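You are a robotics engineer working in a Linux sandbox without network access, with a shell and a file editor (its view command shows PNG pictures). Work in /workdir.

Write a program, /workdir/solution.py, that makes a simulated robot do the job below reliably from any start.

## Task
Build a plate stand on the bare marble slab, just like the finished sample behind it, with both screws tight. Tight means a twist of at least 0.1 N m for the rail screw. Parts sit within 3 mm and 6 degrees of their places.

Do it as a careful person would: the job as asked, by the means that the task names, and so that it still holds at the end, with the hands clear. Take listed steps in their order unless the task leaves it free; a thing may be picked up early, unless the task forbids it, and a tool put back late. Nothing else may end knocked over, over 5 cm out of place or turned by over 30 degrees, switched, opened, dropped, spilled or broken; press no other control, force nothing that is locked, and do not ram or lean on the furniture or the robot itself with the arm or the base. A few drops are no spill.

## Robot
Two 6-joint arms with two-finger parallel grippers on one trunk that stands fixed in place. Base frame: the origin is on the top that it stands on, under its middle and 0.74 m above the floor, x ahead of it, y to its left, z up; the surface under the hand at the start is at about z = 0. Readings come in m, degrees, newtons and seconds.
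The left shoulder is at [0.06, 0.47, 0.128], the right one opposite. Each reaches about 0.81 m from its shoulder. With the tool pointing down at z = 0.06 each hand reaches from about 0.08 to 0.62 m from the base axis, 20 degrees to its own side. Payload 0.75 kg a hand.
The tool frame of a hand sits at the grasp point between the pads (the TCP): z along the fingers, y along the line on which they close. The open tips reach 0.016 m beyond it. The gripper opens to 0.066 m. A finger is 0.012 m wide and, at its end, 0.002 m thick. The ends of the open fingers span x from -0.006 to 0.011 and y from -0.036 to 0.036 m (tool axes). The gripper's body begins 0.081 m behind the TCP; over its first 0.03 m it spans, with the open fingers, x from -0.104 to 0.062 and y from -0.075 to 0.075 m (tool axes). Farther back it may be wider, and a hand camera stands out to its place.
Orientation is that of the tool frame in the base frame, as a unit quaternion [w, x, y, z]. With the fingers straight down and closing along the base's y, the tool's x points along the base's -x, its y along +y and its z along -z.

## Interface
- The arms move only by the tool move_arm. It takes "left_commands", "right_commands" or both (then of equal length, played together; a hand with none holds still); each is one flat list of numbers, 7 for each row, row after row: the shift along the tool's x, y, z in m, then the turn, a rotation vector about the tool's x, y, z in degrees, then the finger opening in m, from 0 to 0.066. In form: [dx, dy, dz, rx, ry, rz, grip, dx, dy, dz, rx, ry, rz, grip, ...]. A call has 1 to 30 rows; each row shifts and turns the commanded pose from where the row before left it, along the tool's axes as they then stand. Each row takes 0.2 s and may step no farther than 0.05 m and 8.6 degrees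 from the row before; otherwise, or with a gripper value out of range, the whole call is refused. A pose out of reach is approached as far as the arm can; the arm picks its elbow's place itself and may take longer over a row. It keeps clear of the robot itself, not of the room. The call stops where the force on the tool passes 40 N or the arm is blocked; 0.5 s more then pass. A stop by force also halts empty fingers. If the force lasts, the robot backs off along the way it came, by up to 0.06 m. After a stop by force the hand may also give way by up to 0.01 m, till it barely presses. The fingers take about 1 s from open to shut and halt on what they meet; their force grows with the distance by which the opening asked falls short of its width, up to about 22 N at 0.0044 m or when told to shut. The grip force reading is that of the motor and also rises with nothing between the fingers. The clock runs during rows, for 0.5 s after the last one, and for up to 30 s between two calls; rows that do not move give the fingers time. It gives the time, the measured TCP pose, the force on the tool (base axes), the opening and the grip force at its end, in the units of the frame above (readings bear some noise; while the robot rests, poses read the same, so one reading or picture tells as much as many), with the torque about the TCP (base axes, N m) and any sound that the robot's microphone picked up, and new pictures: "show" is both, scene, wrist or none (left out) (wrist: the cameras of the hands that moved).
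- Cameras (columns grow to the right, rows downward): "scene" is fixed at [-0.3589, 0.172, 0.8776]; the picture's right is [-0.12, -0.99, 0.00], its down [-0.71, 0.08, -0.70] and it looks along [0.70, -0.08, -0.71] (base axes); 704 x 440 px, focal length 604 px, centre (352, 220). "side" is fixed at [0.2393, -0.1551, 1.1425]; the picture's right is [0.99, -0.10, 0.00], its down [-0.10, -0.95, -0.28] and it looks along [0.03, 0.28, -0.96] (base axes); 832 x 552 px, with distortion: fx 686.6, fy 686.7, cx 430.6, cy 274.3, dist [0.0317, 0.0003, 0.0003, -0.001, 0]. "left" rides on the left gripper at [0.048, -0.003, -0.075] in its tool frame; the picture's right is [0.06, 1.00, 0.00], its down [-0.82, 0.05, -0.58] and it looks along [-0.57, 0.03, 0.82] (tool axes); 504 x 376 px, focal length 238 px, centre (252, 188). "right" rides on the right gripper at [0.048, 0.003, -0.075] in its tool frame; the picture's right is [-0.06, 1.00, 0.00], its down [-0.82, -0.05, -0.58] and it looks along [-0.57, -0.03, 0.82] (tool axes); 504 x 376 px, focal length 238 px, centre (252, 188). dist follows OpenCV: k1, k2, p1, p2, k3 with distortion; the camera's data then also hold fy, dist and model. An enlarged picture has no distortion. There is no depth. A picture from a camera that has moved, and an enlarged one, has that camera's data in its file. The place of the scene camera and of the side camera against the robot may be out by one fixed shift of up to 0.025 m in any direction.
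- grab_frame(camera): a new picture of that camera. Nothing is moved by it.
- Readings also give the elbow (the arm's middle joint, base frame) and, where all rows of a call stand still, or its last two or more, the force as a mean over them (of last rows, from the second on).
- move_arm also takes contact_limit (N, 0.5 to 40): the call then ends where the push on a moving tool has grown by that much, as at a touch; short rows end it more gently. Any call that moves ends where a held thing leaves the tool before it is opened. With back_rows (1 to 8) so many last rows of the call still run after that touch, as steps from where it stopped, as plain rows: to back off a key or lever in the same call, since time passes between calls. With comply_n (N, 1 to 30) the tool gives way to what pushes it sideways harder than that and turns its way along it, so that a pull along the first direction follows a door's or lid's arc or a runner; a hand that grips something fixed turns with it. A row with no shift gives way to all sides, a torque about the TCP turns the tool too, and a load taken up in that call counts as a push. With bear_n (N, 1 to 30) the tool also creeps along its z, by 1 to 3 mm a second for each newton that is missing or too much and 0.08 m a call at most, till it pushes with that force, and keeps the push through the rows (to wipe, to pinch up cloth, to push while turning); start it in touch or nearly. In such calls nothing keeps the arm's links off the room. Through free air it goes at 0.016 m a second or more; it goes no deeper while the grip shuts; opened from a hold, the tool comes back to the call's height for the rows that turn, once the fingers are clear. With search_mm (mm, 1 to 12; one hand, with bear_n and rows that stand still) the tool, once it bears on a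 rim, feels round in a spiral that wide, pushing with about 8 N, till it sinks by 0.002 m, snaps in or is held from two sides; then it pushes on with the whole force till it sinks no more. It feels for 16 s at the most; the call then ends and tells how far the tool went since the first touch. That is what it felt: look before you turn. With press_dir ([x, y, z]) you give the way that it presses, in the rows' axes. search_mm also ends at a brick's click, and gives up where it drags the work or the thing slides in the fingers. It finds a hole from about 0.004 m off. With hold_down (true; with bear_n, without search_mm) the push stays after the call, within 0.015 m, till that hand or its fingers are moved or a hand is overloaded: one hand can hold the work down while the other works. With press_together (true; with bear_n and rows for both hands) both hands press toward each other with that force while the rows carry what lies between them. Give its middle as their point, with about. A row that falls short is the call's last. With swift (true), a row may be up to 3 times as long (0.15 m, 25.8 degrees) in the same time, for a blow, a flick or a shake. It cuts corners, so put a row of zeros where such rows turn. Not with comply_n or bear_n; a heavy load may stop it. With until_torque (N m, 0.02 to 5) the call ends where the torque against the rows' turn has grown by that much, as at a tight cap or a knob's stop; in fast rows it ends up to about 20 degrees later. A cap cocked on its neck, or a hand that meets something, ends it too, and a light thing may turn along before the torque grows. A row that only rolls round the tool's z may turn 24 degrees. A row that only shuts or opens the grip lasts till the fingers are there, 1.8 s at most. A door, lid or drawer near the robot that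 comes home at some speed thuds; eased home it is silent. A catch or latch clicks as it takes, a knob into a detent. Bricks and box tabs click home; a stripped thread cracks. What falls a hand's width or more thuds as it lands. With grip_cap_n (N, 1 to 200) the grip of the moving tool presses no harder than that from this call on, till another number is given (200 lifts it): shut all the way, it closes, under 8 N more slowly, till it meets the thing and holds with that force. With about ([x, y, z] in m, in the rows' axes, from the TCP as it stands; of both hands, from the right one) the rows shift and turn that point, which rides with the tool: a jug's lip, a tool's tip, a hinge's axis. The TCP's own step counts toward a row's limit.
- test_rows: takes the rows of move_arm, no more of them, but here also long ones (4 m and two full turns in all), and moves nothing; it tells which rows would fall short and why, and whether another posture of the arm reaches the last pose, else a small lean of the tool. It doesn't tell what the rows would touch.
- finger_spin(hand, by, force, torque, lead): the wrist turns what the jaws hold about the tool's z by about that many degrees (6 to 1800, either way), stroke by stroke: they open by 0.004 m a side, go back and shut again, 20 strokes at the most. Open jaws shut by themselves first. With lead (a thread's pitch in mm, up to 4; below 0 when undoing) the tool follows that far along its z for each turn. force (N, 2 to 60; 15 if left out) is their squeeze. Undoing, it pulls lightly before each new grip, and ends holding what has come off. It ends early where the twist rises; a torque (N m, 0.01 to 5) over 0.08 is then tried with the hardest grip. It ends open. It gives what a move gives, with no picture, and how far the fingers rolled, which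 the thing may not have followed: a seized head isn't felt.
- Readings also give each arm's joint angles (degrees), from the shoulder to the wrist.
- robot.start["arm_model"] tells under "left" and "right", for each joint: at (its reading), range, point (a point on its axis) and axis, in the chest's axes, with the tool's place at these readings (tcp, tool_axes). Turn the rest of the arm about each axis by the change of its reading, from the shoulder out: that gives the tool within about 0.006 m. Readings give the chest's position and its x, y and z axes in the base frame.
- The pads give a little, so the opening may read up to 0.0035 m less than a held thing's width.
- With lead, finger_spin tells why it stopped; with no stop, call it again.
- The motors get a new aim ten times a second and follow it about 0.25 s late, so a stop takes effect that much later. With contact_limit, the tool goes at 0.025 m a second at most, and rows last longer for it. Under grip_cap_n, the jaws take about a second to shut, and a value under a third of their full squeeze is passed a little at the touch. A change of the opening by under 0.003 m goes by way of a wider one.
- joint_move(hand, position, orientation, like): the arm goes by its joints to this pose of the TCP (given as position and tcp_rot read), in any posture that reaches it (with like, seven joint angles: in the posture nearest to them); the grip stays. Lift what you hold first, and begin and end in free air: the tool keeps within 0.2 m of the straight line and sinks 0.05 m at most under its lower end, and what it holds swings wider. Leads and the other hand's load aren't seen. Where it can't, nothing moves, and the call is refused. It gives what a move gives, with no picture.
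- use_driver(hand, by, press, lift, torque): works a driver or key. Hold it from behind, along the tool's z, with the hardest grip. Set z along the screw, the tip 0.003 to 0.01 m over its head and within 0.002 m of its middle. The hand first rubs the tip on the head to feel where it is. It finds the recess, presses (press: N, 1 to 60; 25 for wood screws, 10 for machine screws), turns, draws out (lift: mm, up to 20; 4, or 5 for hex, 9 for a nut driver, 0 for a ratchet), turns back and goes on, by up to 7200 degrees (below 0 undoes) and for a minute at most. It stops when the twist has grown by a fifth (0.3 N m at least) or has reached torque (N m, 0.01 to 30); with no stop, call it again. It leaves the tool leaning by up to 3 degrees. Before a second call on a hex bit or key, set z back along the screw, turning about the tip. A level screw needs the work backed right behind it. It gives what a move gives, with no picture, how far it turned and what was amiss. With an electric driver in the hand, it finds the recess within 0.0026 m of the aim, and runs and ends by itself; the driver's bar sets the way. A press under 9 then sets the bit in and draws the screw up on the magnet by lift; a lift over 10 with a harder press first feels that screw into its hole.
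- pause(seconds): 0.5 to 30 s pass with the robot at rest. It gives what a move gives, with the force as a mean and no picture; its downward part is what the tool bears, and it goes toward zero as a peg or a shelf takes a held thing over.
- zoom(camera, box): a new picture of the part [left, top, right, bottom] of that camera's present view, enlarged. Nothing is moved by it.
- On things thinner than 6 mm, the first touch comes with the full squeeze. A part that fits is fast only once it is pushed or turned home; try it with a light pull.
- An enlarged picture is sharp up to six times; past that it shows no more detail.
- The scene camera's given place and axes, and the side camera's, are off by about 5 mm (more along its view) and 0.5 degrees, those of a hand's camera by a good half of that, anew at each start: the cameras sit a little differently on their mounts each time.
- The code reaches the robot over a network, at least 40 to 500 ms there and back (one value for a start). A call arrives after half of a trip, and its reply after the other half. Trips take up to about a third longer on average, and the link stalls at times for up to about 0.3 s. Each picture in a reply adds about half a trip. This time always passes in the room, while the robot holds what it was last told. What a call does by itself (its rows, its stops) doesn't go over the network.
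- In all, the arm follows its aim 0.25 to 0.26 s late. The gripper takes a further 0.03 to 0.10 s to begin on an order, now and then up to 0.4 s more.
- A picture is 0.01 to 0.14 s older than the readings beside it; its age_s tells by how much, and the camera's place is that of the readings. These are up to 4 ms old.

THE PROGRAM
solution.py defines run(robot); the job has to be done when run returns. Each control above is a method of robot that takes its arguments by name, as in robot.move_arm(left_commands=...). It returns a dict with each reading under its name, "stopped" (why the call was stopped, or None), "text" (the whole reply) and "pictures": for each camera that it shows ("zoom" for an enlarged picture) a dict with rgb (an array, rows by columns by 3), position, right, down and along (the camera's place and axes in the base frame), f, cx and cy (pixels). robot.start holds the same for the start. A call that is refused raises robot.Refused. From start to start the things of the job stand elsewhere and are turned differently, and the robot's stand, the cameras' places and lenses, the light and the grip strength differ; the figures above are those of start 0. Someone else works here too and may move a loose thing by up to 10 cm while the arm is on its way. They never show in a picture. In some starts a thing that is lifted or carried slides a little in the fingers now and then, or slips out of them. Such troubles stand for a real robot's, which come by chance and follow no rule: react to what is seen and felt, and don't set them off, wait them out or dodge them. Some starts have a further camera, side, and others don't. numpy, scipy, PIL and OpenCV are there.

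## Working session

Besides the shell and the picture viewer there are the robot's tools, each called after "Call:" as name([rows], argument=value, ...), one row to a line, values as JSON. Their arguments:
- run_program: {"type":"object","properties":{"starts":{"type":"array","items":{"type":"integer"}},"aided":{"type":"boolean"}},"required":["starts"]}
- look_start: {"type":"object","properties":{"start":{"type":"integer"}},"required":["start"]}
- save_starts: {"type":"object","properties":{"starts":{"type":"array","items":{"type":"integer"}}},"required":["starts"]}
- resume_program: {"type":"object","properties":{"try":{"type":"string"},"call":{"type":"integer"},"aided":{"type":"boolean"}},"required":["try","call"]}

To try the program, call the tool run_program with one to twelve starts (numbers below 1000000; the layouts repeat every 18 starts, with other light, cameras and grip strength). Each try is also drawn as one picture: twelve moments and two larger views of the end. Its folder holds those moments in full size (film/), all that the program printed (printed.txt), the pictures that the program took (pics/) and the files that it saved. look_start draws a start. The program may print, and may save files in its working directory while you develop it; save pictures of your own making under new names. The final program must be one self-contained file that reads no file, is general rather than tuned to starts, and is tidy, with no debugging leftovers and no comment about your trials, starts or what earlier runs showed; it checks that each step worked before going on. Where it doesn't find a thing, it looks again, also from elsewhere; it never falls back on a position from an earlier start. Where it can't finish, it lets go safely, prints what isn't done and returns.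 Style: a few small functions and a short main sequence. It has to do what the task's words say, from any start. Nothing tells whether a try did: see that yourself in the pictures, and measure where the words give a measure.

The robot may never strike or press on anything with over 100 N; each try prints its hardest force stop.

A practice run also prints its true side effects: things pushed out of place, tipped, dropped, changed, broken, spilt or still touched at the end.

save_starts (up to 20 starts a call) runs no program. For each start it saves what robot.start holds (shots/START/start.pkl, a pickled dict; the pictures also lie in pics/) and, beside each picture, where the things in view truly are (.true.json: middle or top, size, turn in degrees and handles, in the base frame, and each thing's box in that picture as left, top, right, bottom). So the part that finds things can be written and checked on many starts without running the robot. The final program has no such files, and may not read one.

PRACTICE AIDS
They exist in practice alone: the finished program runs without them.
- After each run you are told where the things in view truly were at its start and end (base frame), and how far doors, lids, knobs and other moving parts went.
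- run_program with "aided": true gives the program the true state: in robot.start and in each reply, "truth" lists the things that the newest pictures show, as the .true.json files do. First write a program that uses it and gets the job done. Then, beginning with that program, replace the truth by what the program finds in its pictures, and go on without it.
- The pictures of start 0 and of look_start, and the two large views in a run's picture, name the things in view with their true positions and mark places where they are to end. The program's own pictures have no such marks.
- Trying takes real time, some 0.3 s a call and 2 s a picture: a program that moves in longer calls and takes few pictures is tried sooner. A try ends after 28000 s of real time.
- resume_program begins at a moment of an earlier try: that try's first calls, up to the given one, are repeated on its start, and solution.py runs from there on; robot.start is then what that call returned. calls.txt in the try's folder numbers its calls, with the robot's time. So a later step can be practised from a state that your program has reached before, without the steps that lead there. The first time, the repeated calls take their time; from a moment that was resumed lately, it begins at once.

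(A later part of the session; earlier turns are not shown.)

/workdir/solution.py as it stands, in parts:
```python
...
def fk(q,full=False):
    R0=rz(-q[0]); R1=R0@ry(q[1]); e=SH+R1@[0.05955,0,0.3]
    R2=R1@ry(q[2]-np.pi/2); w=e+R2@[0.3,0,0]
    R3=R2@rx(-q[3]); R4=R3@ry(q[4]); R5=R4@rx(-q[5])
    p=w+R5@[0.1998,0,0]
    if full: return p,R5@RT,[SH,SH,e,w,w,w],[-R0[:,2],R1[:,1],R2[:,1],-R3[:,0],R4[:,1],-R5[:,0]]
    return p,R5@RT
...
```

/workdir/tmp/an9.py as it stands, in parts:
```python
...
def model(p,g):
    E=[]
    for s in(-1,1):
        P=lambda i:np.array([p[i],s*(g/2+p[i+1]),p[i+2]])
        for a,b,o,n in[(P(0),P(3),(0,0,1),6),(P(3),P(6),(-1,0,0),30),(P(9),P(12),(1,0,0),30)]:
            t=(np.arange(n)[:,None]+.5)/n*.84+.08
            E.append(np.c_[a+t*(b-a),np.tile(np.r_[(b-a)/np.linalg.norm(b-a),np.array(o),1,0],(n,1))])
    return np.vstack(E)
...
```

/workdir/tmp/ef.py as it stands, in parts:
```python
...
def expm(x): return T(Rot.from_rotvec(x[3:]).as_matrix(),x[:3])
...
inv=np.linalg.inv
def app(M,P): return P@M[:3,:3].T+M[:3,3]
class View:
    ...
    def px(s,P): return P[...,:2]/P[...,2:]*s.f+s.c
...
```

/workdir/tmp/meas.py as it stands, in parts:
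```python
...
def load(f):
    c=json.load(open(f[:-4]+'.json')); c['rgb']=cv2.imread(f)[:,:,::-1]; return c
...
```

View /workdir/tmp/a.png

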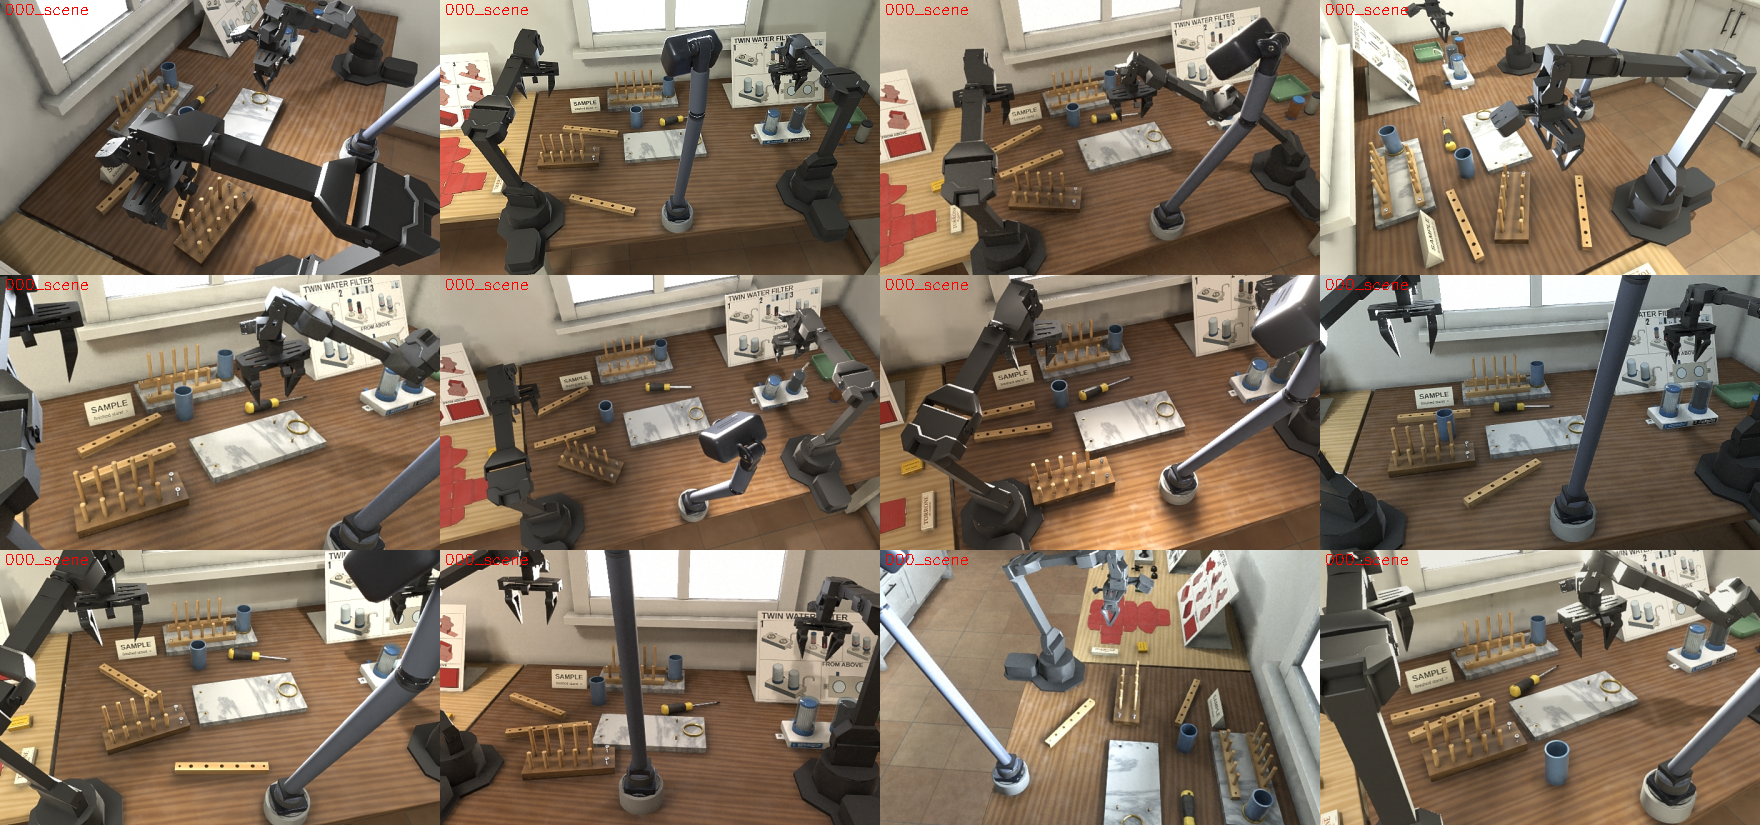

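```bash
cd /workdir; cat > tmp/an10.py <<'E'
import pickle,sys; sys.path.insert(0,'tmp')
from kin import *
from ef import *
X0,x=pickle.load(open('tmp/cal.pkl','rb'))[0]; X=X0@expm(x[6:12])
st,log=pickle.load(open('runs/005_start0/log.pkl','rb'))
op={t[1]:r['left_opening'] for t,c,r in log if t[0]=='finger'}
N={t[1]:r['pictures']['left'] for t,c,r in log if t[0]=='finger'}
ims=[]
for g in (.066,.035,.022,.01):
    v=View(N[g]); im=cv2.resize((255*(v.rgb[:,:,::-1]/255.)**.7).astype('u1'),None,fx=1.6,fy=1.6)
    for s in(-1,1):
        P=np.array([[x,s*(op[g]/2+y),z] for z,xs,ys in[(.016,(-.002,.011),(0,.003)),(-.045,(-.018,.022),(.002,.032))] for x in xs for y in ys])
        u=(v.px(app(inv(X),P))+.5)*1.6-.5
        cv2.polylines(im,[cv2.convexHull(u.astype('i'))],True,(0,0,255))
    ims.append(im)
cv2.imwrite('tmp/a.png',np.vstack([np.hstack(ims[:2]),np.hstack(ims[2:])]))
E
python3 tmp/an10.py
```

```text
(no output)
```

View /workdir/tmp/a.png

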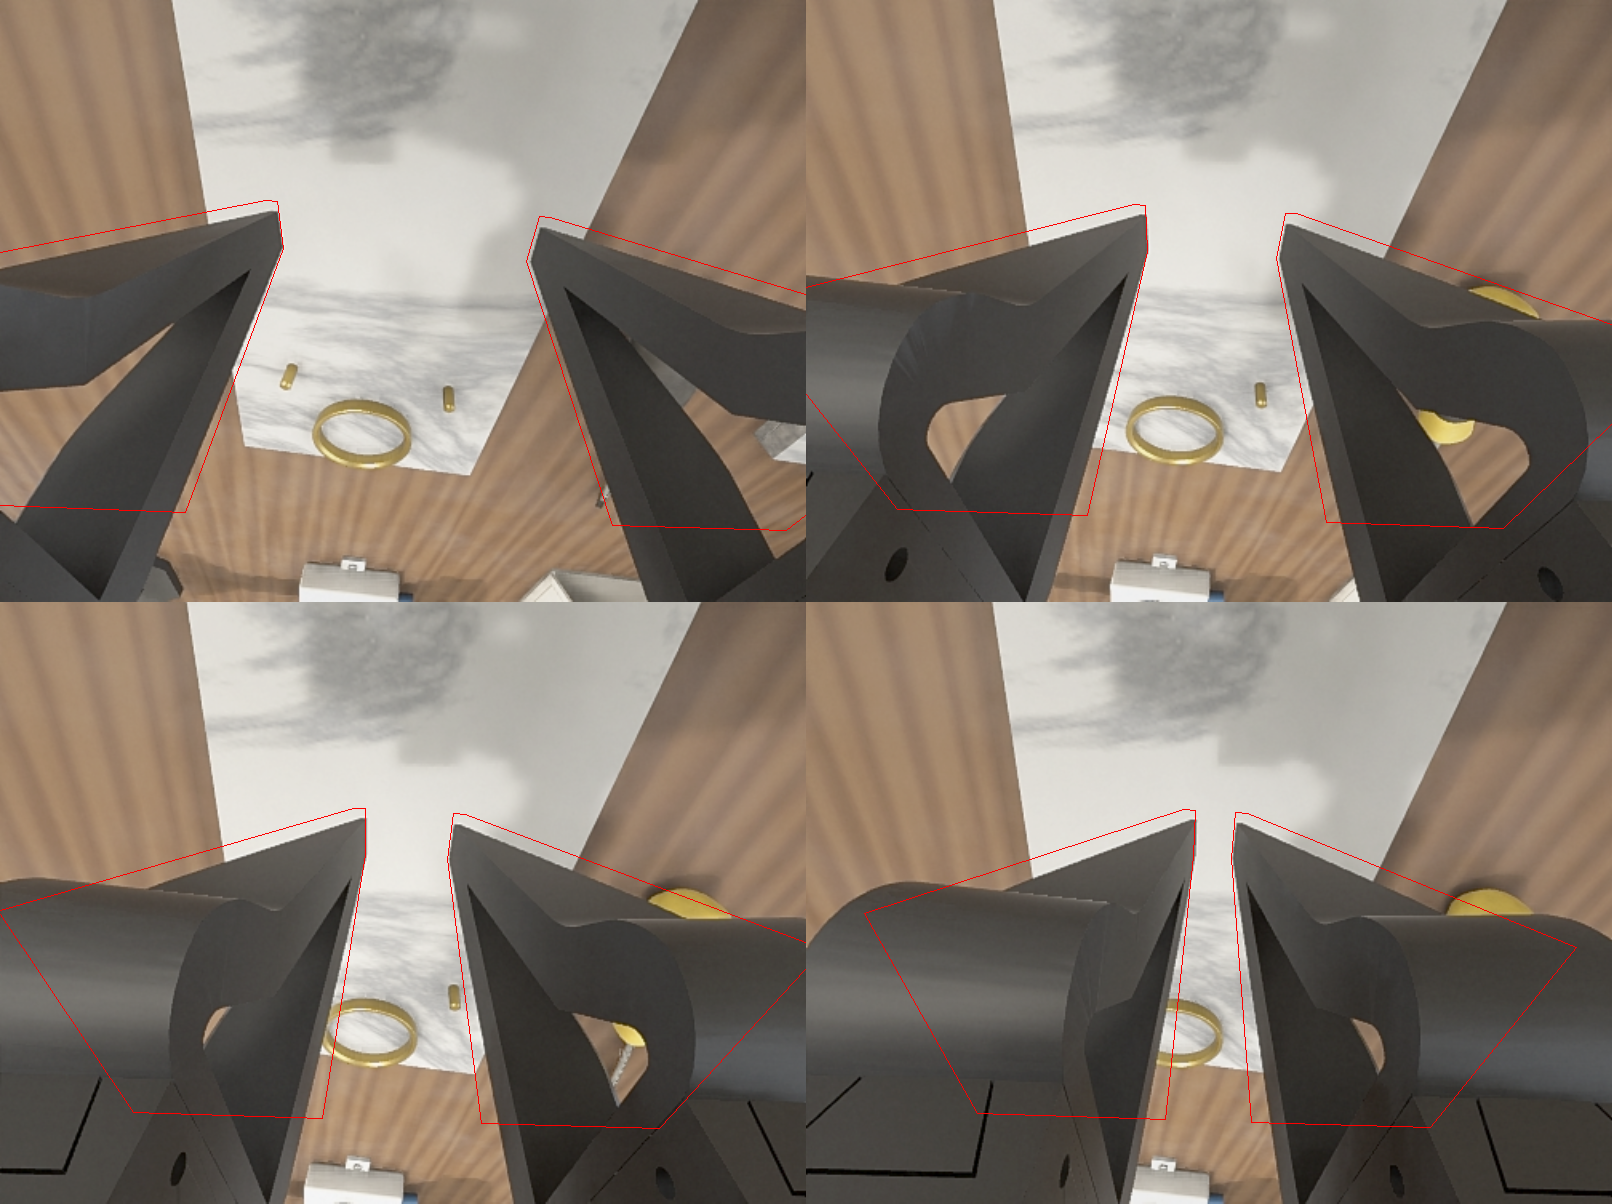

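```bash
mkdir -p /workdir/src; cd /workdir/src; cat > a_base.py <<'E'
"""Builds the plate stand with the left arm, guided by that hand's camera."""
import cv2
import numpy as np
from numpy.linalg import inv, norm
from scipy.ndimage import map_coordinates
from scipy.optimize import least_squares
from scipy.spatial.transform import Rotation

# Sizes in m. Poses are 4 x 4 matrices; the frame of a part lies in the middle of its underside.
OPEN = 0.066
SLAB = np.array([0.15, 0.31, 0.02])
RAIL = np.array([0.022, 0.23, 0.02])
RAIL_X, RAIL_Y, RAIL_END = (-0.042, 0.042), 0.03, 0.104
PEG_HOLES = np.arange(-2, 3) * 0.038
RING_Y = -0.122


class Trouble(Exception):
    """A step did not work."""


# ---------------------------------------------------------------- geometry

def pose(position=(0, 0, 0), rotation=np.eye(3)):
    matrix = np.eye(4)
    matrix[:3, :3], matrix[:3, 3] = rotation, position
    return matrix


def shift(x=0.0, y=0.0, z=0.0):
    return pose((x, y, z))


def turn(axis, angle):
    """A rotation by an angle in radians about axis 0, 1 or 2."""
    i, j = (axis + 1) % 3, (axis + 2) % 3
    matrix = np.eye(4)
    matrix[i, i] = matrix[j, j] = np.cos(angle)
    matrix[j, i], matrix[i, j] = np.sin(angle), -np.sin(angle)
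    return matrix


def from_vector(vector):
    return pose(vector[:3], Rotation.from_rotvec(vector[3:]).as_matrix())


def to_vector(matrix):
    return np.r_[matrix[:3, 3], Rotation.from_matrix(matrix[:3, :3]).as_rotvec()]


def apply(matrix, points):
    return np.asarray(points) @ matrix[:3, :3].T + matrix[:3, 3]


def heading(matrix):
    return np.arctan2(matrix[1, 0], matrix[0, 0])


def on_table(x, y, yaw):
    return shift(x, y) @ turn(2, yaw)


def tool_pose(position, yaw, pitch=0.0, roll=0.0):
    """Fingers down, facing yaw, their tips swung that way by pitch (degrees)."""
    yaw, pitch, roll = np.radians([yaw, pitch, roll])
    return pose(position) @ turn(2, yaw) @ turn(1, -pitch) @ turn(0, roll) @ turn(1, np.pi)


# ---------------------------------------------------------------- arm

SHOULDER = np.array([0.06, 0.47, 0.1279])
UPPER_ARM, FOREARM, HAND = np.array([0.05955, 0, 0.3]), 0.3, 0.1998
JOINT_LOW = np.radians([-170, -98, 22, -170, 12, -168])
JOINT_HIGH = np.radians([170, 66, 172, 170, 121, 168])


def link_frames(q):
    base = pose(SHOULDER) @ turn(2, -q[0])
    upper = base @ turn(1, q[1])
    elbow = upper @ pose(UPPER_ARM) @ turn(1, q[2] - np.pi / 2)
    forearm = elbow @ shift(FOREARM) @ turn(0, -q[3])
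    wrist = forearm @ turn(1, q[4])
    tool = wrist @ turn(0, -q[5]) @ shift(HAND) @ turn(1, np.pi / 2)
    return base, upper, elbow, forearm, wrist, tool


def forward(q):
    return link_frames(q)[-1]


def joint_axes(q):
    frames = link_frames(q)
    axes = [sign * f[:3, k] for f, k, sign in zip(frames, (2, 1, 1, 0, 1, 2), (-1, 1, 1, -1, 1, -1))]
    return np.array(axes), np.array([f[:3, 3] for f in frames])


def inverse(tool):
    """The joint angles for a tool pose, or None where it is out of reach."""
    x, y, z = tool[:3, 3] - HAND * tool[:3, 2] - SHOULDER
    span, upper = norm([x, y, z]), norm(UPPER_ARM)
    if not 0.05 < span < upper + FOREARM:
        return None
    crank = np.arctan2(UPPER_ARM[0], UPPER_ARM[2])
    q0 = -np.arctan2(y, x)
    q1 = np.arctan2(np.hypot(x, y), z) - np.arccos((upper**2 + span**2 - FOREARM**2) / (2 * upper * span)) - crank
    q2 = crank + np.pi - np.arccos((upper**2 + FOREARM**2 - span**2) / (2 * upper * FOREARM))
    w = turn(1, np.pi / 2 - q1 - q2) @ turn(2, q0) @ tool @ turn(1, -np.pi / 2)
    q = np.array([q0, q1, q2, -np.arctan2(w[1, 0], -w[2, 0]), np.arccos(w[0, 0]), -np.arctan2(w[0, 1], w[0, 2])])
    return q if np.all((JOINT_LOW < q) & (q < JOINT_HIGH)) else None


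def joint_lag(q):
    """How far each joint hangs behind its aim under gravity, and how far more friction holds it."""
    axes, points = joint_axes(q)
    masses = ((0.8, (points[1] + points[2]) / 2, 1), (0.8, (points[2] + points[3]) / 2, 2),
              (0.9, 0.55 * points[3] + 0.45 * points[5], 5))
    torque = sum(m * (np.cross(c - points, [0, 0, -9.8]) * axes).sum(1) * (np.arange(6) <= last)
                 for m, c, last in masses)
    sag = -np.radians([0, 0.145, 0.14, 0.5, 0.5, 0]) * torque
    return sag, np.radians([0.2, 0.17 + 0.085 * abs(torque[1]), 0.5, 0.2, 0.3, 0.18])


def read_tool(reply, hand="left"):
    w, x, y, z = reply[hand + "_tcp_rot"]
    return pose(reply[hand + "_position"], Rotation.from_quat([x, y, z, w]).as_matrix())


def read_joints(reply):
    """The joint angles, sharpened by the finer reading of the tool's pose."""
    q = np.radians(np.delete(reply["left_joint angles"], 2))
    axes, points = joint_axes(q)
    read, reckoned = read_tool(reply), forward(q)
    slopes = np.vstack([np.cross(axes, points[5] - points).T, axes.T, np.eye(6)])
    error = np.r_[read[:3, 3] - reckoned[:3, 3], to_vector(read @ inv(reckoned))[3:], np.zeros(6)]
    weight = 1 / np.repeat([1e-4, 7e-4, 5e-4, 5e-4], 3)
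    return q + np.linalg.lstsq(slopes * weight[:, None], error * weight, rcond=None)[0]


def row(start, end, grip):
    step = to_vector(inv(start) @ end)
    return [*map(float, step[:3]), *map(float, np.degrees(step[3:])), float(grip)]


class Arm:
    """The left arm. Its poses are true ones: the readings, corrected by the calibrated joint offsets."""

    def __init__(self, robot):
        self.robot, self.offsets, self.grip = robot, np.zeros(6), OPEN
        self.take(robot.start)
        self.aim = self.q + joint_lag(self.q)[0]
        picture = robot.start["pictures"]["left"]
        axes = Rotation.from_matrix(np.array([picture[k] for k in ("right", "down", "along")]).T)
        self.mount = inv(forward(self.q)) @ pose(picture["position"], axes.as_matrix())

    def take(self, reply):
        self.reply, self.q, self.opening = reply, read_joints(reply), reply["left_opening"]

    @property
    def tool(self):
        return forward(self.q + self.offsets)

    def joints(self, tool):
        q = inverse(tool)
        if q is None:
            raise Trouble("a pose is out of reach")
        return q - self.offsets

    def play(self, aims, **options):
        """Sends the motors through a list of joint aims."""
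        for first in range(0, len(aims), 30):
            chain = [forward(q) for q in [self.aim, *aims[first:first + 30]]]
            rows = [value for a, b in zip(chain, chain[1:]) for value in row(a, b, self.grip)]
            self.aim = aims[first:first + 30][-1]
            self.take(self.robot.move_arm(left_commands=rows, **options))
            if self.reply["stopped"]:
                self.aim = self.q + joint_lag(self.q)[0]
                return False
        return True

    def follow(self, tools, pace=1.0, free=True):
        """Moves through tool poses, making up for sag and friction on the way."""
        start, aims, last = self.q, [self.aim], self.q
        for tool in tools:
            q = self.joints(tool)
            sag, friction = joint_lag(q)
            way = np.clip((q - last) / np.radians(0.1), -1, 1)
            aims.append(q + sag + 0.85 * friction * way)
            last = q
        if not self.play(timed(aims, pace)):
            raise Trouble("the arm was stopped: " + self.reply["stopped"])
        if free:
            sag, friction = joint_lag(self.q)
            moved = (self.q - start) * way > np.radians(0.25)
            lead = np.clip(self.aim - self.q - sag, -friction, friction)
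            self.aim = self.q + sag + np.where(moved & (abs(way) == 1), friction * way, lead)

    def move(self, tool, pace=1.0, free=True):
        self.follow(straight(self.tool, tool), pace, free)

    def miss(self, tool, point):
        return apply(self.tool, point) - apply(tool, point)

    def settle(self, tool, point=(0, 0, 0), within=0.0006, pace=0.5):
        """Moves to a pose and corrects until a point that rides with the tool is in its place."""
        for _ in range(7):
            self.move(tool, pace)
            if norm(self.miss(tool, point) * [1, 1, 0.6]) < within:
                break

    def fingers(self, grip, **options):
        self.grip = grip
        self.play([self.aim] * 2, **options)

    def look(self):
        return View(self, self.robot.grab_frame(camera="left")["pictures"]["left"])


def straight(start, end):
    """Poses along the straight line from one pose to another."""
    step = to_vector(inv(start) @ end)
    count = int(max(norm(step[:3]) / 0.02, norm(step[3:]) / 0.1)) + 1
    return [start @ from_vector(step * k / count) for k in range(1, count + 1)]


def timed(aims, pace):
    """Resamples a joint path into rows that start and end gently."""
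    tools = [forward(q) for q in aims]
    steps = np.array([to_vector(inv(a) @ b) for a, b in zip(tools, tools[1:])])
    cost = np.maximum(norm(steps[:, :3], axis=1) / 0.042, norm(steps[:, 3:], axis=1) / np.radians(7.2)) / pace
    along = np.r_[0, np.cumsum(cost + 1e-6)]
    count = int(along[-1]) + 3
    speed = np.minimum(np.minimum(np.arange(1, count + 1), np.arange(count, 0, -1)), 3)
    while along[-1] * speed.max() > speed.sum():
        speed = np.insert(speed, len(speed) // 2, 3)
    marks = np.cumsum(speed) / speed.sum() * along[-1]
    return list(np.array([np.interp(marks, along, joint) for joint in np.array(aims).T]).T)


def park_right_arm(robot):
    """Takes the right hand up and to its own side."""
    tool = read_tool(robot.start, "right")
    if tool[1, 3] > -0.35:
        up = shift(z=max(0.0, 0.27 - tool[2, 3])) @ tool
        path = [tool, *straight(tool, up), *straight(up, pose((0.33, -0.45, 0.27), tool[:3, :3]))[1::2]]
        robot.move_arm(right_commands=[value for a, b in zip(path, path[1:]) for value in row(a, b, OPEN)])


E
cat > b_vision.py <<'E'
# ---------------------------------------------------------------- pictures

LIGHT, DARK, WARM, COLD = (1, 0), (-1, 0), (0, 1), (0, -1)
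FINGER_HULL = np.array([(x, y, z) for xs, ys, z in (((-0.002, 0.011), (-0.0005, 0.003), 0.016),
                                                   ((0.022,), (0.001, 0.09), -0.042),
                                                   ((-0.025,), (0.001, 0.09), -0.07)) for x in xs for y in ys])


class View:
    """A picture of the hand's camera: its brightness, its warmth and what the fingers leave clear."""

    def __init__(self, arm, picture):
        self.arm, self.q, self.f = arm, arm.q, picture["f"]
        self.centre = np.array([picture["cx"], picture["cy"]]) - 0.5
        self.rgb = cv2.GaussianBlur(np.float32(picture["rgb"]), (0, 0), 0.7)
        level = np.percentile(self.rgb[:130].mean(2), 70)
        self.bright = self.rgb.mean(2) / level
        self.warm = 3 * (self.rgb[..., 0] - self.rgb[..., 2]) / (self.rgb.sum(2) / 1.5 + 0.2 * level)
        self.clear = np.ones(self.bright.shape, np.uint8)
        for side in (-1, 1):
            finger = (FINGER_HULL + [0, arm.opening / 2, 0]) * [1, side, 1]
            hull = cv2.convexHull(np.int32(self.pixels(apply(inv(arm.mount), finger))))
            cv2.fillConvexPoly(self.clear, hull, 0)
        self.clear = cv2.erode(self.clear, np.ones((5, 5)), borderValue=0)

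    @property
    def camera(self):
        return forward(self.q + self.arm.offsets) @ self.arm.mount

    def pixels(self, points):
        return points[..., :2] / np.maximum(points[..., 2:], 0.002) * self.f + self.centre


def edge(points, along, outward, outside):
    """Edge samples: place, direction, outward direction, and how the outside differs from the inside."""
    return np.hstack([np.broadcast_to(part, (len(points), np.shape(part)[-1]))
                      for part in (points, along, outward, outside)])


def line(start, end, outward, outside, step=0.004):
    way = np.subtract(end, start)
    count = max(2, int(norm(way) / step))
    return edge(start + (np.arange(count)[:, None] + 0.5) / count * way, way / norm(way), outward, outside)


def circle(centre, radius, outside, count=16):
    angle = np.arange(count) * 2 * np.pi / count
    outward = np.c_[np.cos(angle), np.sin(angle), 0 * angle]
    return edge(centre + radius * outward, np.cross([0, 0, 1], outward), outward, outside)


def facing(edges, eye, sign=1):
    """The samples on the side toward the eye, or with sign -1 away from it."""
    sight = eye - edges[:, :3]
    return edges[sign * (sight * edges[:, 6:9]).sum(1) > 0]


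def rectangle(size, z, outside):
    a, b = size[0] / 2, size[1] / 2
    return np.vstack([line((-a, s * b, z), (a, s * b, z), (0, s, 0), outside) for s in (-1, 1)]
                     + [line((s * a, -b, z), (s * a, b, z), (s, 0, 0), outside) for s in (-1, 1)])


def find_edges(view, placed, edges, reach):
    """Looks for each edge sample across its direction, within reach pixels."""
    at = view.pixels(apply(placed, edges[:, :3]))
    along, outward = (view.pixels(apply(placed, edges[:, :3] + 1e-4 * edges[:, k:k + 3])) - at for k in (3, 6))
    normal = along[:, ::-1] * [1, -1] / (norm(along, axis=1, keepdims=True) + 1e-9)
    normal *= np.sign((normal * outward).sum(1, keepdims=True))
    offsets = np.arange(-reach - 1, reach + 1.01, 0.5)
    probes = (at[:, None] + offsets[:, None] * normal[:, None]).transpose(2, 0, 1)[::-1]
    clear = map_coordinates(view.clear, probes, order=0) > 0
    profile = sum(edges[:, 9 + k, None] * map_coordinates(channel, probes, order=1)
                  for k, channel in enumerate((view.bright, view.warm)))
    slope = (profile[:, 2:] - profile[:, :-2]) * (clear[:, 2:] & clear[:, :-2])
    best = np.argmax(slope[:, 1:-1] * np.exp(-0.5 * (offsets[2:-2] / reach) ** 2), axis=1) + 1
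    before, peak, after = (slope[np.arange(len(best)), best + k] for k in (-1, 0, 1))
    visible = clear[:, len(offsets) // 2]
    found = visible & (peak > 0.03) & (peak >= np.maximum(before, after)) & (before * after != 0)
    offset = offsets[best + 1] + 0.25 * (before - after) / np.minimum(before - 2 * peak + after, -1e-9)
    return visible, found, at + offset[:, None] * normal, normal


class Fit:
    """The pose of an edge model in a view, fitted from a guess that is good to spread (m and radians)."""

    def __init__(self, view, model, guess, spread, reaches=(6, 4, 2, 2)):
        origin, prior = inv(view.camera) @ guess, np.diag(1 / np.square(spread))
        self.view, self.placed = view, origin
        for reach in reaches:
            edges = model(inv(self.placed)[:3, 3])
            visible, found, seen, normal = find_edges(view, self.placed, edges, reach)
            points, seen, normal = edges[found, :3], seen[found], normal[found]
            for scale in np.maximum(reach / np.array([2, 4, 6]), 0.4):
                local = apply(self.placed, points)
                error = ((view.pixels(local) - seen) * normal).sum(1)
                pull = np.c_[normal, -(normal * local[:, :2]).sum(1) / local[:, 2]] * view.f / local[:, 2:]
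                pull = pull @ self.placed[:3, :3]
                slopes = np.c_[pull, np.cross(points, pull)]
                weight = 0.25 / (scale * (1 + (error / scale) ** 2)) ** 2
                self.certainty = slopes.T @ (slopes * weight[:, None])
                push = slopes.T @ (weight * error) + prior @ to_vector(inv(origin) @ self.placed)
                self.placed = self.placed @ from_vector(-np.linalg.solve(self.certainty + prior, push))
        self.count = int((abs(error) < 1).sum())
        self.share = self.count / max(visible.sum(), 1)

    @property
    def pose(self):
        return self.view.camera @ self.placed


def plan(view, channel, z, area, cell):
    """A picture redrawn as a map of the level z over area (x0, y0, x1, y1), and where that map is valid."""
    to_camera = inv(view.camera) @ np.array([[cell, 0, area[0]], [0, cell, area[1]], [0, 0, z], [0, 0, 1]])
    lens = np.array([[view.f, 0, view.centre[0]], [0, view.f, view.centre[1]], [0, 0, 1]])
    size = tuple(int(round((area[k + 2] - area[k]) / cell)) for k in (0, 1))
    drawn, valid = (cv2.warpPerspective(np.float32(layer), lens @ to_camera[:3], size,
                                        flags=cv2.INTER_LINEAR | cv2.WARP_INVERSE_MAP)
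                    for layer in (channel, view.clear))
    return drawn, np.float32(valid > 0.99)


def correlate(image, kernel):
    return cv2.filter2D(image, -1, np.float32(kernel), borderType=cv2.BORDER_CONSTANT)


def kernel_grid(radius, cell, yaw):
    """The coordinates, in the frame of a part turned by yaw, of the cells round it."""
    y, x = np.mgrid[-int(radius / cell):int(radius / cell) + 1, -int(radius / cell):int(radius / cell) + 1] * cell
    return x * np.cos(yaw) + y * np.sin(yaw), y * np.cos(yaw) - x * np.sin(yaw)


def patch_mean(drawn, valid, patch):
    """At each place of a map, its mean under a patch, and the share of the patch that is valid."""
    cover = correlate(valid, patch / patch.sum())
    return correlate(drawn * valid, patch / patch.sum()) / np.maximum(cover, 0.3), cover


def peaks(scores, yaws, area, cell, count, apart):
    """The best places in a stack of score maps, one map for each yaw: (score, pose)."""
    best, which, found = np.max(scores, 0), np.argmax(scores, 0), []
    for _ in range(count):
        j, i = np.unravel_index(np.argmax(best), best.shape)
        found.append((best[j, i], on_table(area[0] + i * cell, area[1] + j * cell, yaws[which[j, i]])))
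        cv2.circle(best, (int(i), int(j)), int(apart / cell), -9, -1)
    return found


# ---------------------------------------------------------------- the slab, and calibration on it

def slab_edges(eye):
    inserts = [(x, RAIL_Y + RAIL_END, SLAB[2]) for x in RAIL_X]
    return np.vstack([rectangle(SLAB, SLAB[2], (-0.7, 0.5))]
                     + [circle(c, 0.003, LIGHT) for c in inserts] + [circle(c, 0.0052, COLD) for c in inserts])


def spot_slab(view):
    """Places where a view shows a pale, unwarm oblong of the slab's size."""
    area, cell, yaws = (-0.1, -0.45, 0.75, 0.45), 0.005, np.radians(np.arange(-40, 41, 4))
    drawn, valid = plan(view, np.minimum(view.bright, 1.5) - 1.5 * abs(view.warm), SLAB[2], area, cell)
    scores = []
    for yaw in yaws:
        x, y = kernel_grid(0.2, cell, yaw)
        beyond = np.maximum(abs(x) - SLAB[0] / 2, abs(y) - SLAB[1] / 2)
        inside, cover = patch_mean(drawn, valid, beyond < 0)
        outside, _ = patch_mean(drawn, valid, (beyond > 0) & (beyond < 0.025))
        scores.append((inside - outside) * np.clip(cover / 0.7, 0, 1))
    return [place for _, place in peaks(scores, yaws, area, cell, 2, 0.12)]


def calibrate(arm, fits, nominal):
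    """Finds the joint offsets and the camera's mount that bring all sightings of the slab to agree."""
    spread = np.r_[0.002, 0.01, 0.01, 0.05, 0.05, 0.06, [0.003] * 3, [0.005] * 3, 1, 1, 1]
    floor = np.diag(np.repeat([1.5e-4, 5e-4], 3) ** 2)
    weights = [np.linalg.cholesky(inv(inv(fit.certainty + np.eye(6)) + floor)).T for fit in fits]

    def errors(x):
        arm.offsets, arm.mount = x[:6], nominal @ from_vector(x[6:12])
        back = inv(on_table(*x[12:]))
        return np.concatenate([w @ to_vector(back @ fit.pose) for w, fit in zip(weights, fits)] + [x / spread])

    start = np.r_[arm.offsets, to_vector(inv(nominal) @ arm.mount), fits[-1].pose[:2, 3], heading(fits[-1].pose)]
    result = least_squares(errors, start, x_scale=np.minimum(spread, 0.03), loss="soft_l1", f_scale=2, max_nfev=15)
    misfit = np.sqrt(np.mean(errors(result.x) ** 2))
    return on_table(*result.x[12:]), misfit


E
cat > /workdir/tmp/build.sh <<'E'
#!/bin/bash
cd /workdir; cat src/[a-y]_*.py "$@" > solution.py; python3 -m py_compile solution.py
E
chmod +x /workdir/tmp/build.sh; cd /workdir; tmp/build.sh; python3 - <<'E'
import sys; sys.path.insert(0,'tmp')
import solution as S, kin, numpy as np, pickle
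rng=np.random.default_rng(0)
for i in range(3):
    q=np.radians([20,10,100,10,80,30])+rng.normal(0,.2,6)
    p,R=kin.fk(q); M=S.forward(q); print(abs(M[:3,3]-p).max(),abs(M[:3,:3]-R).max(),abs(S.inverse(M)-q).max())
    print(abs(S.joint_axes(q)[0]-np.array(kin.fk(q,True)[3])).max())
print(S.tool_pose((0,0,0),-90,20).round(2))
class R: start=pickle.load(open('shots/0/start.pkl','rb'))
a=S.Arm(R); print(a.mount.round(4))
for P in [(0.3,.22,.25),(.32,.47,.28),(.32,.08,.28),(.3,.3,.28)]:
  for pi in (0,-10,-15):
    q=S.inverse(S.tool_pose(P,-90,pi)); print(P,pi,None if q is None else np.degrees(q).round())
E
```

```text
0.0 5.551115123125783e-17 2.220446049250313e-16
5.551115123125783e-17
0.0 6.245004513516506e-17 6.661338147750939e-16
6.245004513516506e-17
0.0 5.551115123125783e-17 4.440892098500626e-16
5.551115123125783e-17
[[-0.    1.    0.    0.  ]
 [ 0.94  0.   -0.34  0.  ]
 [-0.34  0.   -0.94  0.  ]
 [ 0.    0.    0.    1.  ]]
[[ 5.980e-02 -8.169e-01 -5.737e-01  4.710e-02]
 [ 9.982e-01  4.940e-02  3.370e-02 -1.700e-03]
 [ 8.000e-04 -5.747e-01  8.184e-01 -7.600e-02]
 [ 0.000e+00  0.000e+00  0.000e+00  1.000e+00]]
(0.3, 0.22, 0.25) 0 [ 46.  -2.  89.   0.  94. -44.]
(0.3, 0.22, 0.25) -10 [ 50.   3.  83.  -7. 102. -41.]
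(0.3, 0.22, 0.25) -15 [ 51.   5.  81. -10. 106. -40.]
(0.32, 0.47, 0.28) 0 [ -0. -18.  99.   0.  99. -90.]
(0.32, 0.47, 0.28) -10 [  8. -18.  99. -10. 100. -84.]
(0.32, 0.47, 0.28) -15 [ 11. -17.  99. -15. 100. -81.]
(0.32, 0.08, 0.28) 0 [ 56.  27.  41.   0. 112. -34.]
(0.32, 0.08, 0.28) -10 None
(0.32, 0.08, 0.28) -15 None
(0.3, 0.3, 0.28) 0 [ 35. -12.  93.   0.  99. -55.]
(0.3, 0.3, 0.28) -10 [ 40.  -8.  89.  -8. 105. -51.]
(0.3, 0.3, 0.28) -15 [ 43.  -6.  88. -12. 108. -50.]
```

```bash
cd /workdir; cat > src/c_survey.py <<'E'
LOOSE = np.repeat([0.03, 0.1], 3)
SLAB_VIEWS = ((-90, 0, 0), (-75, 25, 0), (-60, 5, 22), (-50, 10, -25), (0, 0, 0), (20, 0, -20),
              (-125, 15, 10), (-165, 0, 15))


def within_reach(tool):
    """A pose, drawn toward the shoulder as far as is needed to reach it."""
    way = (SHOULDER - tool[:3, 3]) * [1, 1, 0]
    for part in np.arange(0, 0.6, 0.02):
        nearer = pose(part * way) @ tool
        q = inverse(nearer)
        if q is not None and q[2] > np.radians(38):
            return nearer
    raise Trouble("a pose is out of reach")


def swing(arm, tool):
    """Goes to a pose in free air, turning the joints evenly and keeping up."""
    start, end = arm.q + arm.offsets, arm.joints(tool) + arm.offsets
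    count = int(np.degrees(abs(end - start).max()) / 4) + 2
    path = [forward(start + (end - start) * k / count) for k in range(1, count + 1)]
    heights = np.linspace(arm.tool[2, 3], tool[2, 3], count + 1)[1:]
    arm.follow([shift(z=max(0.0, z - p[2, 3])) @ p for p, z in zip(path, heights)])


def find_slab(arm):
    for place, yaw in (((0.3, 0.17, 0.26), -90), ((0.24, 0.14, 0.26), -60), ((0.36, 0.2, 0.26), -110)):
        swing(arm, tool_pose(place, yaw))
        view = arm.look()
        fits = [Fit(view, slab_edges, guess, LOOSE, (16, 16, 10, 6, 4, 2, 2)) for guess in spot_slab(view)]
        print('slab', [(f.count, round(f.share, 2), f.pose[:3, 3].round(3)) for f in fits])
        fits = [fit for fit in fits if fit.share > 0.6 and fit.count > 100]
        if fits:
            return min(fits, key=lambda fit: fit.pose[0, 3])
    raise Trouble("the slab was not found")


def study_slab(arm):
    """Looks at the slab from many sides and calibrates on it; gives its pose."""
    nominal, fits = arm.mount, [find_slab(arm)]
    slab, misfit = calibrate(arm, fits, nominal)
    for yaw, pitch, roll in SLAB_VIEWS:
        ahead = 0.08 * abs(np.sin(np.radians(yaw)))
        swing(arm, within_reach(slab @ tool_pose((0, 0.02, 0.02), yaw, pitch, roll) @ shift(ahead, 0, -0.19)))
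        fit = Fit(arm.look(), slab_edges, slab, LOOSE, (16, 10, 6, 4, 2, 2))
        if fit.share > 0.6:
            fits.append(fit)
            slab, misfit = calibrate(arm, fits, nominal)
        print(fit.count, round(fit.share, 2), round(misfit, 2), end='; ')
    print(np.degrees(arm.offsets).round(2), (to_vector(inv(nominal) @ arm.mount)*1000).round(1), slab[:2, 3].round(4), np.degrees(heading(slab)).round(2))
    return slab


E
cat > tmp/dev.py <<'E'
import pickle, time
np.set_printoptions(suppress=True, linewidth=200, precision=2)
LOG = []
class Spy:
    def __init__(s, robot):
        s.r = robot; s.start = robot.start; s.Refused = robot.Refused; s.truth = robot.start.get('truth')
    def __getattr__(s, name):
        def call(**k):
            r = getattr(s.r, name)(**k)
            if 'truth' in r: s.truth = r['truth']
            LOG.append((name, k, r)); return r
        return call
def dump(robot, **more):
    pickle.dump(dict(start=robot.start, log=LOG, **more), open('log.pkl', 'wb'))
E
cat > tmp/e1.py <<'E'
def run(robot):
    robot = Spy(robot); t=time.process_time()
    park_right_arm(robot)
    arm = Arm(robot)
    try:
        slab = study_slab(arm)
        for y in (0.1, 0.22, 0.34, 0.46):
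            swing(arm, tool_pose((0.31, y, 0.27), -90)); arm.look()
    except Trouble as e:
        print(e); slab=None
    print('cpu',time.process_time()-t, arm.reply['clock'])
    dump(robot, offsets=arm.offsets, mount=arm.mount, slab=slab)
E
tmp/build.sh tmp/dev.py tmp/e1.py; python3 - <<'E'
import solution as S, numpy as np
slab=S.on_table(.35,0,0)
for yaw,pitch,roll in S.SLAB_VIEWS:
    ahead = 0.08 * abs(np.sin(np.radians(yaw)))
    t=S.within_reach(slab @ S.tool_pose((0, 0.02, 0.02), yaw, pitch, roll) @ S.shift(ahead, 0, -0.19))
    print(t[:3,3].round(3),np.degrees(S.inverse(t)).round())
for place, yaw in (((0.3, 0.17, 0.26), -90), ((0.24, 0.14, 0.26), -60), ((0.36, 0.2, 0.26), -110),((.31,.1,.27),-90)): print(np.degrees(S.inverse(S.tool_pose(place,yaw))))
E
```

```text
[0.35 0.1  0.21] [ 52.  23.  62.   0.  95. -38.]
[0.31 0.17 0.16] [ 44.  -5. 113.  16.  52. -38.]
[0.25 0.06 0.19] [ 75.  18.  75. -23.  88.  18.]
[0.35 0.14 0.18] [ 37.  13.  87.  27.  78. -21.]
[0.34 0.04 0.21] [ 57.  36.  41.  -0. 104.  57.]
[0.3  0.07 0.2 ] [57.  8. 88.  5. 65. 75.]
[0.39 0.13 0.18] [ 40.  14.  82.  14.  73. -86.]
[0.36 0.07 0.2 ] [  51.   18.   72.    6.   77. -115.]
[ 51.34   5.24  77.37   0.    97.39 -38.66]
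[61.39  3.56 79.51 -0.   96.93  1.39]
[ 41.99   9.26  72.03   0.    98.7  -68.01]
[ 55.95  19.72  54.89   0.   105.39 -34.05]
```

Call:
run_program(starts=[1,10], aided=true)

```text
start 1: the program ran to its end; ended at 11 s after 8 calls; force stops 0; side effects: none; picture: runs/006_start1/film.png
truly, at the start (base frame, m): beech rail middle [0.41, 0.288, 0.01], turned -79.0 degrees; short peg middle [0.29, 0.451, 0.039], turned 79.0 degrees; short peg middle [0.283, 0.416, 0.039], turned 79.0 degrees; short peg middle [0.276, 0.381, 0.039], turned 79.0 degrees; short peg middle [0.269, 0.346, 0.039], turned 79.0 degrees; short peg middle [0.262, 0.31, 0.039], turned 79.0 degrees; beech rail middle [0.561, 0.346, 0.01], turned -100.0 degrees; long peg middle [0.337, 0.442, 0.059], turned 79.0 degrees; long peg middle [0.33, 0.407, 0.059], turned 79.0 degrees; long peg middle [0.323, 0.371, 0.059], turned 79.0 degrees; long peg middle [0.316, 0.336, 0.059], turned 79.0 degrees; long peg middle [0.309, 0.301, 0.059], turned 79.0 degrees; cutlery beaker middle [0.512, 0.102, 0.043], turned -29.0 degrees; rail screw middle [0.254, 0.271, 0.022], turned 79.0 degrees; rail screw middle [0.301, 0.262, 0.022], turned 79.0 degrees; bare marble slab middle [0.35, 0.0, 0.016], turned -90.0 degrees
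truly, at the end (base frame, m): beech rail middle [0.41, 0.288, 0.01], turned -79.0 degrees; short peg middle [0.29, 0.451, 0.039], turned 79.0 degrees; short peg middle [0.283, 0.416, 0.039], turned 79.0 degrees; short peg middle [0.276, 0.381, 0.039], turned 79.0 degrees; short peg middle [0.269, 0.346, 0.039], turned 79.0 degrees; short peg middle [0.262, 0.31, 0.039], turned 79.0 degrees; beech rail middle [0.561, 0.346, 0.01], turned -100.0 degrees; long peg middle [0.337, 0.442, 0.059], turned 79.0 degrees; long peg middle [0.33, 0.407, 0.059], turned 79.0 degrees; long peg middle [0.323, 0.371, 0.059], turned 79.0 degrees; long peg middle [0.316, 0.336, 0.059], turned 79.0 degrees; long peg middle [0.309, 0.301, 0.059], turned 79.0 degrees; cutlery beaker middle [0.512, 0.102, 0.043], turned -29.0 degrees; rail screw middle [0.254, 0.271, 0.022], turned 79.0 degrees; rail screw middle [0.301, 0.262, 0.022], turned 79.0 degrees; bare marble slab middle [0.35, 0.0, 0.016], turned -90.0 degrees
slab [(199, np.float64(0.72), array([ 0.35, -0.02,  0.01])), (102, np.float64(0.35), array([ 0.35, -0.14,  0.02]))]
197 0.71 0.31; 215 0.74 0.42; the arm was stopped: stopped in row 6 (left hand): the arm was blocked (hand on the other arm); the commanded pose is now the measured one
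cpu 0.42384800499999997 11.2

start 10: the program ran to its end; ended at 44 s after 26 calls; force stops 0; side effects: none; picture: runs/006_start10/film.png
truly, at the start (base frame, m): beech rail middle [0.163, 0.13, 0.01], turned -60.0 degrees; short peg middle [0.271, 0.4, 0.039], turned 90.0 degrees; short peg middle [0.271, 0.364, 0.039], turned 90.0 degrees; short peg middle [0.271, 0.328, 0.039], turned 90.0 degrees; short peg middle [0.271, 0.292, 0.039], turned 90.0 degrees; short peg middle [0.271, 0.256, 0.039], turned 90.0 degrees; beech rail middle [0.531, 0.31, 0.01], turned -92.0 degrees; long peg middle [0.319, 0.4, 0.059], turned 90.0 degrees; long peg middle [0.319, 0.364, 0.059], turned 90.0 degrees; long peg middle [0.319, 0.328, 0.059], turned 90.0 degrees; long peg middle [0.319, 0.292, 0.059], turned 90.0 degrees; long peg middle [0.319, 0.256, 0.059], turned 90.0 degrees; cutlery beaker middle [0.414, 0.271, 0.043], turned 158.0 degrees; rail screw middle [0.271, 0.216, 0.022], turned 90.0 degrees; rail screw middle [0.319, 0.216, 0.022], turned 90.0 degrees; filter bowl middle [0.36, -0.428, 0.08], turned -90.0 degrees
truly, at the end (base frame, m): beech rail middle [0.163, 0.13, 0.01], turned -60.0 degrees; short peg middle [0.271, 0.4, 0.039], turned 90.0 degrees; short peg middle [0.271, 0.364, 0.039], turned 90.0 degrees; short peg middle [0.271, 0.328, 0.039], turned 90.0 degrees; short peg middle [0.271, 0.292, 0.039], turned 90.0 degrees; short peg middle [0.271, 0.256, 0.039], turned 90.0 degrees; beech rail middle [0.531, 0.31, 0.01], turned -92.0 degrees; long peg middle [0.319, 0.4, 0.059], turned 90.0 degrees; long peg middle [0.319, 0.364, 0.059], turned 90.0 degrees; long peg middle [0.319, 0.328, 0.059], turned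 90.0 degrees; long peg middle [0.319, 0.292, 0.059], turned 90.0 degrees; long peg middle [0.319, 0.256, 0.059], turned 90.0 degrees; cutlery beaker middle [0.414, 0.271, 0.043], turned 158.0 degrees; rail screw middle [0.271, 0.216, 0.022], turned 90.0 degrees; rail screw middle [0.319, 0.216, 0.022], turned 90.0 degrees; filter bowl middle [0.36, -0.428, 0.08], turned -90.0 degrees
slab [(215, np.float64(0.78), array([ 0.35, -0.  , -0.01])), (35, np.float64(0.14), array([ 0.57, -0.41,  0.  ]))]
243 0.83 0.37; 257 0.89 0.53; 205 0.87 0.95; 197 0.85 1.33; 155 0.75 1.37; 170 0.79 1.38; 204 0.87 1.62; 197 0.9 1.66; [ 0.   -0.39  0.17  2.24 -0.17  2.28] [ 2.4 -1.8 -5.9  4.2  1.2  0.2] [ 0.34 -0.  ] -0.64
cpu 1.2910926660000002 43.6
```

```bash
cd /workdir; cut -c1-260 runs/006_start1/calls.txt; python3 - <<'E'
import pickle,numpy as np
for s in range(18):
    st=pickle.load(open(f'shots/{s}/start.pkl','rb')); print(s,st['right_position'],st['right_tcp_rot'],st['right_joint angles'])
d=pickle.load(open('runs/006_start1/log.pkl','rb'))
for n,k,r in d['log']:
    if n=='move_arm': print(r['right_position'],r['right_elbow'],r['left_position'],r['text'][:150])
E
```

```text
1 0.9 s move_arm
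2 4.6 s move_arm
3 4.9 s grab_frame
4 6.4 s move_arm
5 6.6 s grab_frame
6 8.9 s move_arm
7 9.1 s grab_frame
8 11.2 s move_arm
0 [0.3953, -0.4703, 0.2031] [-0.008, 0.001, 1.0, -0.002] [0.0, -3.8, 0.0, 99.2, -0.1, 85.5, 0.1]
1 [0.2887, 0.0099, 0.2114] [-0.004, -0.002, 1.0, -0.008] [64.5, 48.2, 0.0, 16.7, 0.1, 116.1, 64.2]
2 [0.3955, -0.4695, 0.2036] [-0.007, 0.001, 1.0, 0.001] [0.0, -3.8, 0.0, 99.2, 0.1, 85.5, 0.1]
3 [0.2887, 0.0102, 0.2119] [-0.004, -0.002, 1.0, -0.007] [64.5, 49.1, 0.0, 14.7, 0.1, 117.1, 64.3]
4 [0.289, 0.0093, 0.2118] [-0.003, -0.002, 1.0, -0.008] [64.5, 47.9, 0.0, 17.1, 0.0, 115.9, 64.2]
5 [0.3954, -0.4701, 0.2033] [-0.007, 0.0, 1.0, -0.001] [0.0, -3.8, 0.0, 99.2, -0.1, 85.4, 0.1]
6 [0.3956, -0.4698, 0.2036] [-0.006, -0.001, 1.0, 0.0] [0.0, -3.8, 0.0, 99.2, 0.0, 85.4, -0.1]
7 [0.2895, 0.0123, 0.1989] [-0.008, -0.001, 1.0, -0.017] [64.5, 53.7, 0.0, 8.3, 0.1, 120.2, 64.4]
8 [0.3956, -0.4703, 0.204] [-0.005, -0.003, 1.0, 0.0] [0.0, -3.8, 0.0, 99.1, 0.0, 85.4, -0.3]
9 [0.3956, -0.4699, 0.2031] [-0.007, 0.001, 1.0, -0.001] [0.1, -3.8, 0.0, 99.2, -0.1, 85.4, 0.1]
10 [0.3953, -0.4702, 0.2037] [-0.007, 0.0, 1.0, 0.0] [-0.1, -3.8, 0.0, 99.1, 0.0, 85.5, -0.1]
11 [0.2886, 0.0017, 0.2115] [-0.004, -0.003, 1.0, -0.008] [64.1, 41.8, 0.0, 28.8, 0.1, 110.3, 63.8]
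12 [0.3958, -0.4692, 0.2035] [-0.006, -0.003, 1.0, 0.002] [0.0, -3.8, 0.0, 99.2, 0.2, 85.4, -0.4]
13 [0.3943, -0.4698, 0.2033] [-0.01, -0.002, 1.0, -0.001] [0.1, -3.8, 0.0, 99.2, -0.1, 85.8, -0.2]
14 [0.2891, 0.005, 0.2126] [-0.004, -0.001, 1.0, -0.006] [64.2, 43.8, 0.0, 25.0, 0.1, 112.1, 64.1]
15 [0.3956, -0.4704, 0.2037] [-0.007, 0.002, 1.0, -0.001] [0.0, -3.8, 0.0, 99.2, -0.1, 85.5, 0.1]
16 [0.2892, 0.0061, 0.2115] [-0.004, -0.002, 1.0, -0.007] [64.3, 44.5, 0.0, 23.8, 0.1, 112.6, 64.1]
17 [0.2888, 0.0056, 0.211] [-0.005, -0.002, 1.0, -0.008] [64.3, 44.4, 0.0, 24.0, 0.2, 112.7, 64.1]
[0.288, 0.0088, 0.2161] [0.1731, -0.2319, 0.2839] [0.3234, 0.4783, 0.2346] clock: 0.9
left_position: [0.3234, 0.4783, 0.2346]
left_tcp_rot: [-0.007, 0.0, 1.0, -0.001]
left_ft_force: [-1.4, -1.6, -1.8]
left_wrist_torque: [0.08
[0.2882, 0.0089, 0.2106] [0.1731, -0.2319, 0.2839] [0.2988, 0.1692, 0.2589] clock: 4.6
left_position: [0.2988, 0.1692, 0.2589]
left_tcp_rot: [0.002, 0.707, 0.708, -0.001]
left_ft_force: [-3.6, 5.6, -5.0]
left_wrist_torque: [-0
[0.2882, 0.0089, 0.2106] [0.173, -0.233, 0.2838] [0.3039, 0.1616, 0.2559] clock: 6.4
left_position: [0.3039, 0.1616, 0.2559]
left_tcp_rot: [0.003, 0.707, 0.708, -0.003]
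left_ft_force: [-3.8, 5.7, -4.0]
left_wrist_torque: [0.
[0.2886, 0.0087, 0.2107] [0.1741, -0.233, 0.284] [0.3061, 0.1617, 0.1623] clock: 8.9
left_position: [0.3061, 0.1617, 0.1623]
left_tcp_rot: [0.197, 0.581, 0.778, -0.134]
left_ft_force: [5.4, -5.3, 1.1]
left_wrist_torque: [0.1
[0.3366, -0.0227, 0.2115] [0.1971, -0.247, 0.2861] [0.3252, 0.1362, 0.1804] clock: 11.2
left_position: [0.3252, 0.1362, 0.1804]
left_tcp_rot: [0.114, 0.448, 0.887, -0.014]
left_ft_force: [4.4, -3.8, 2.4]
left_wrist_torque: [-0
```

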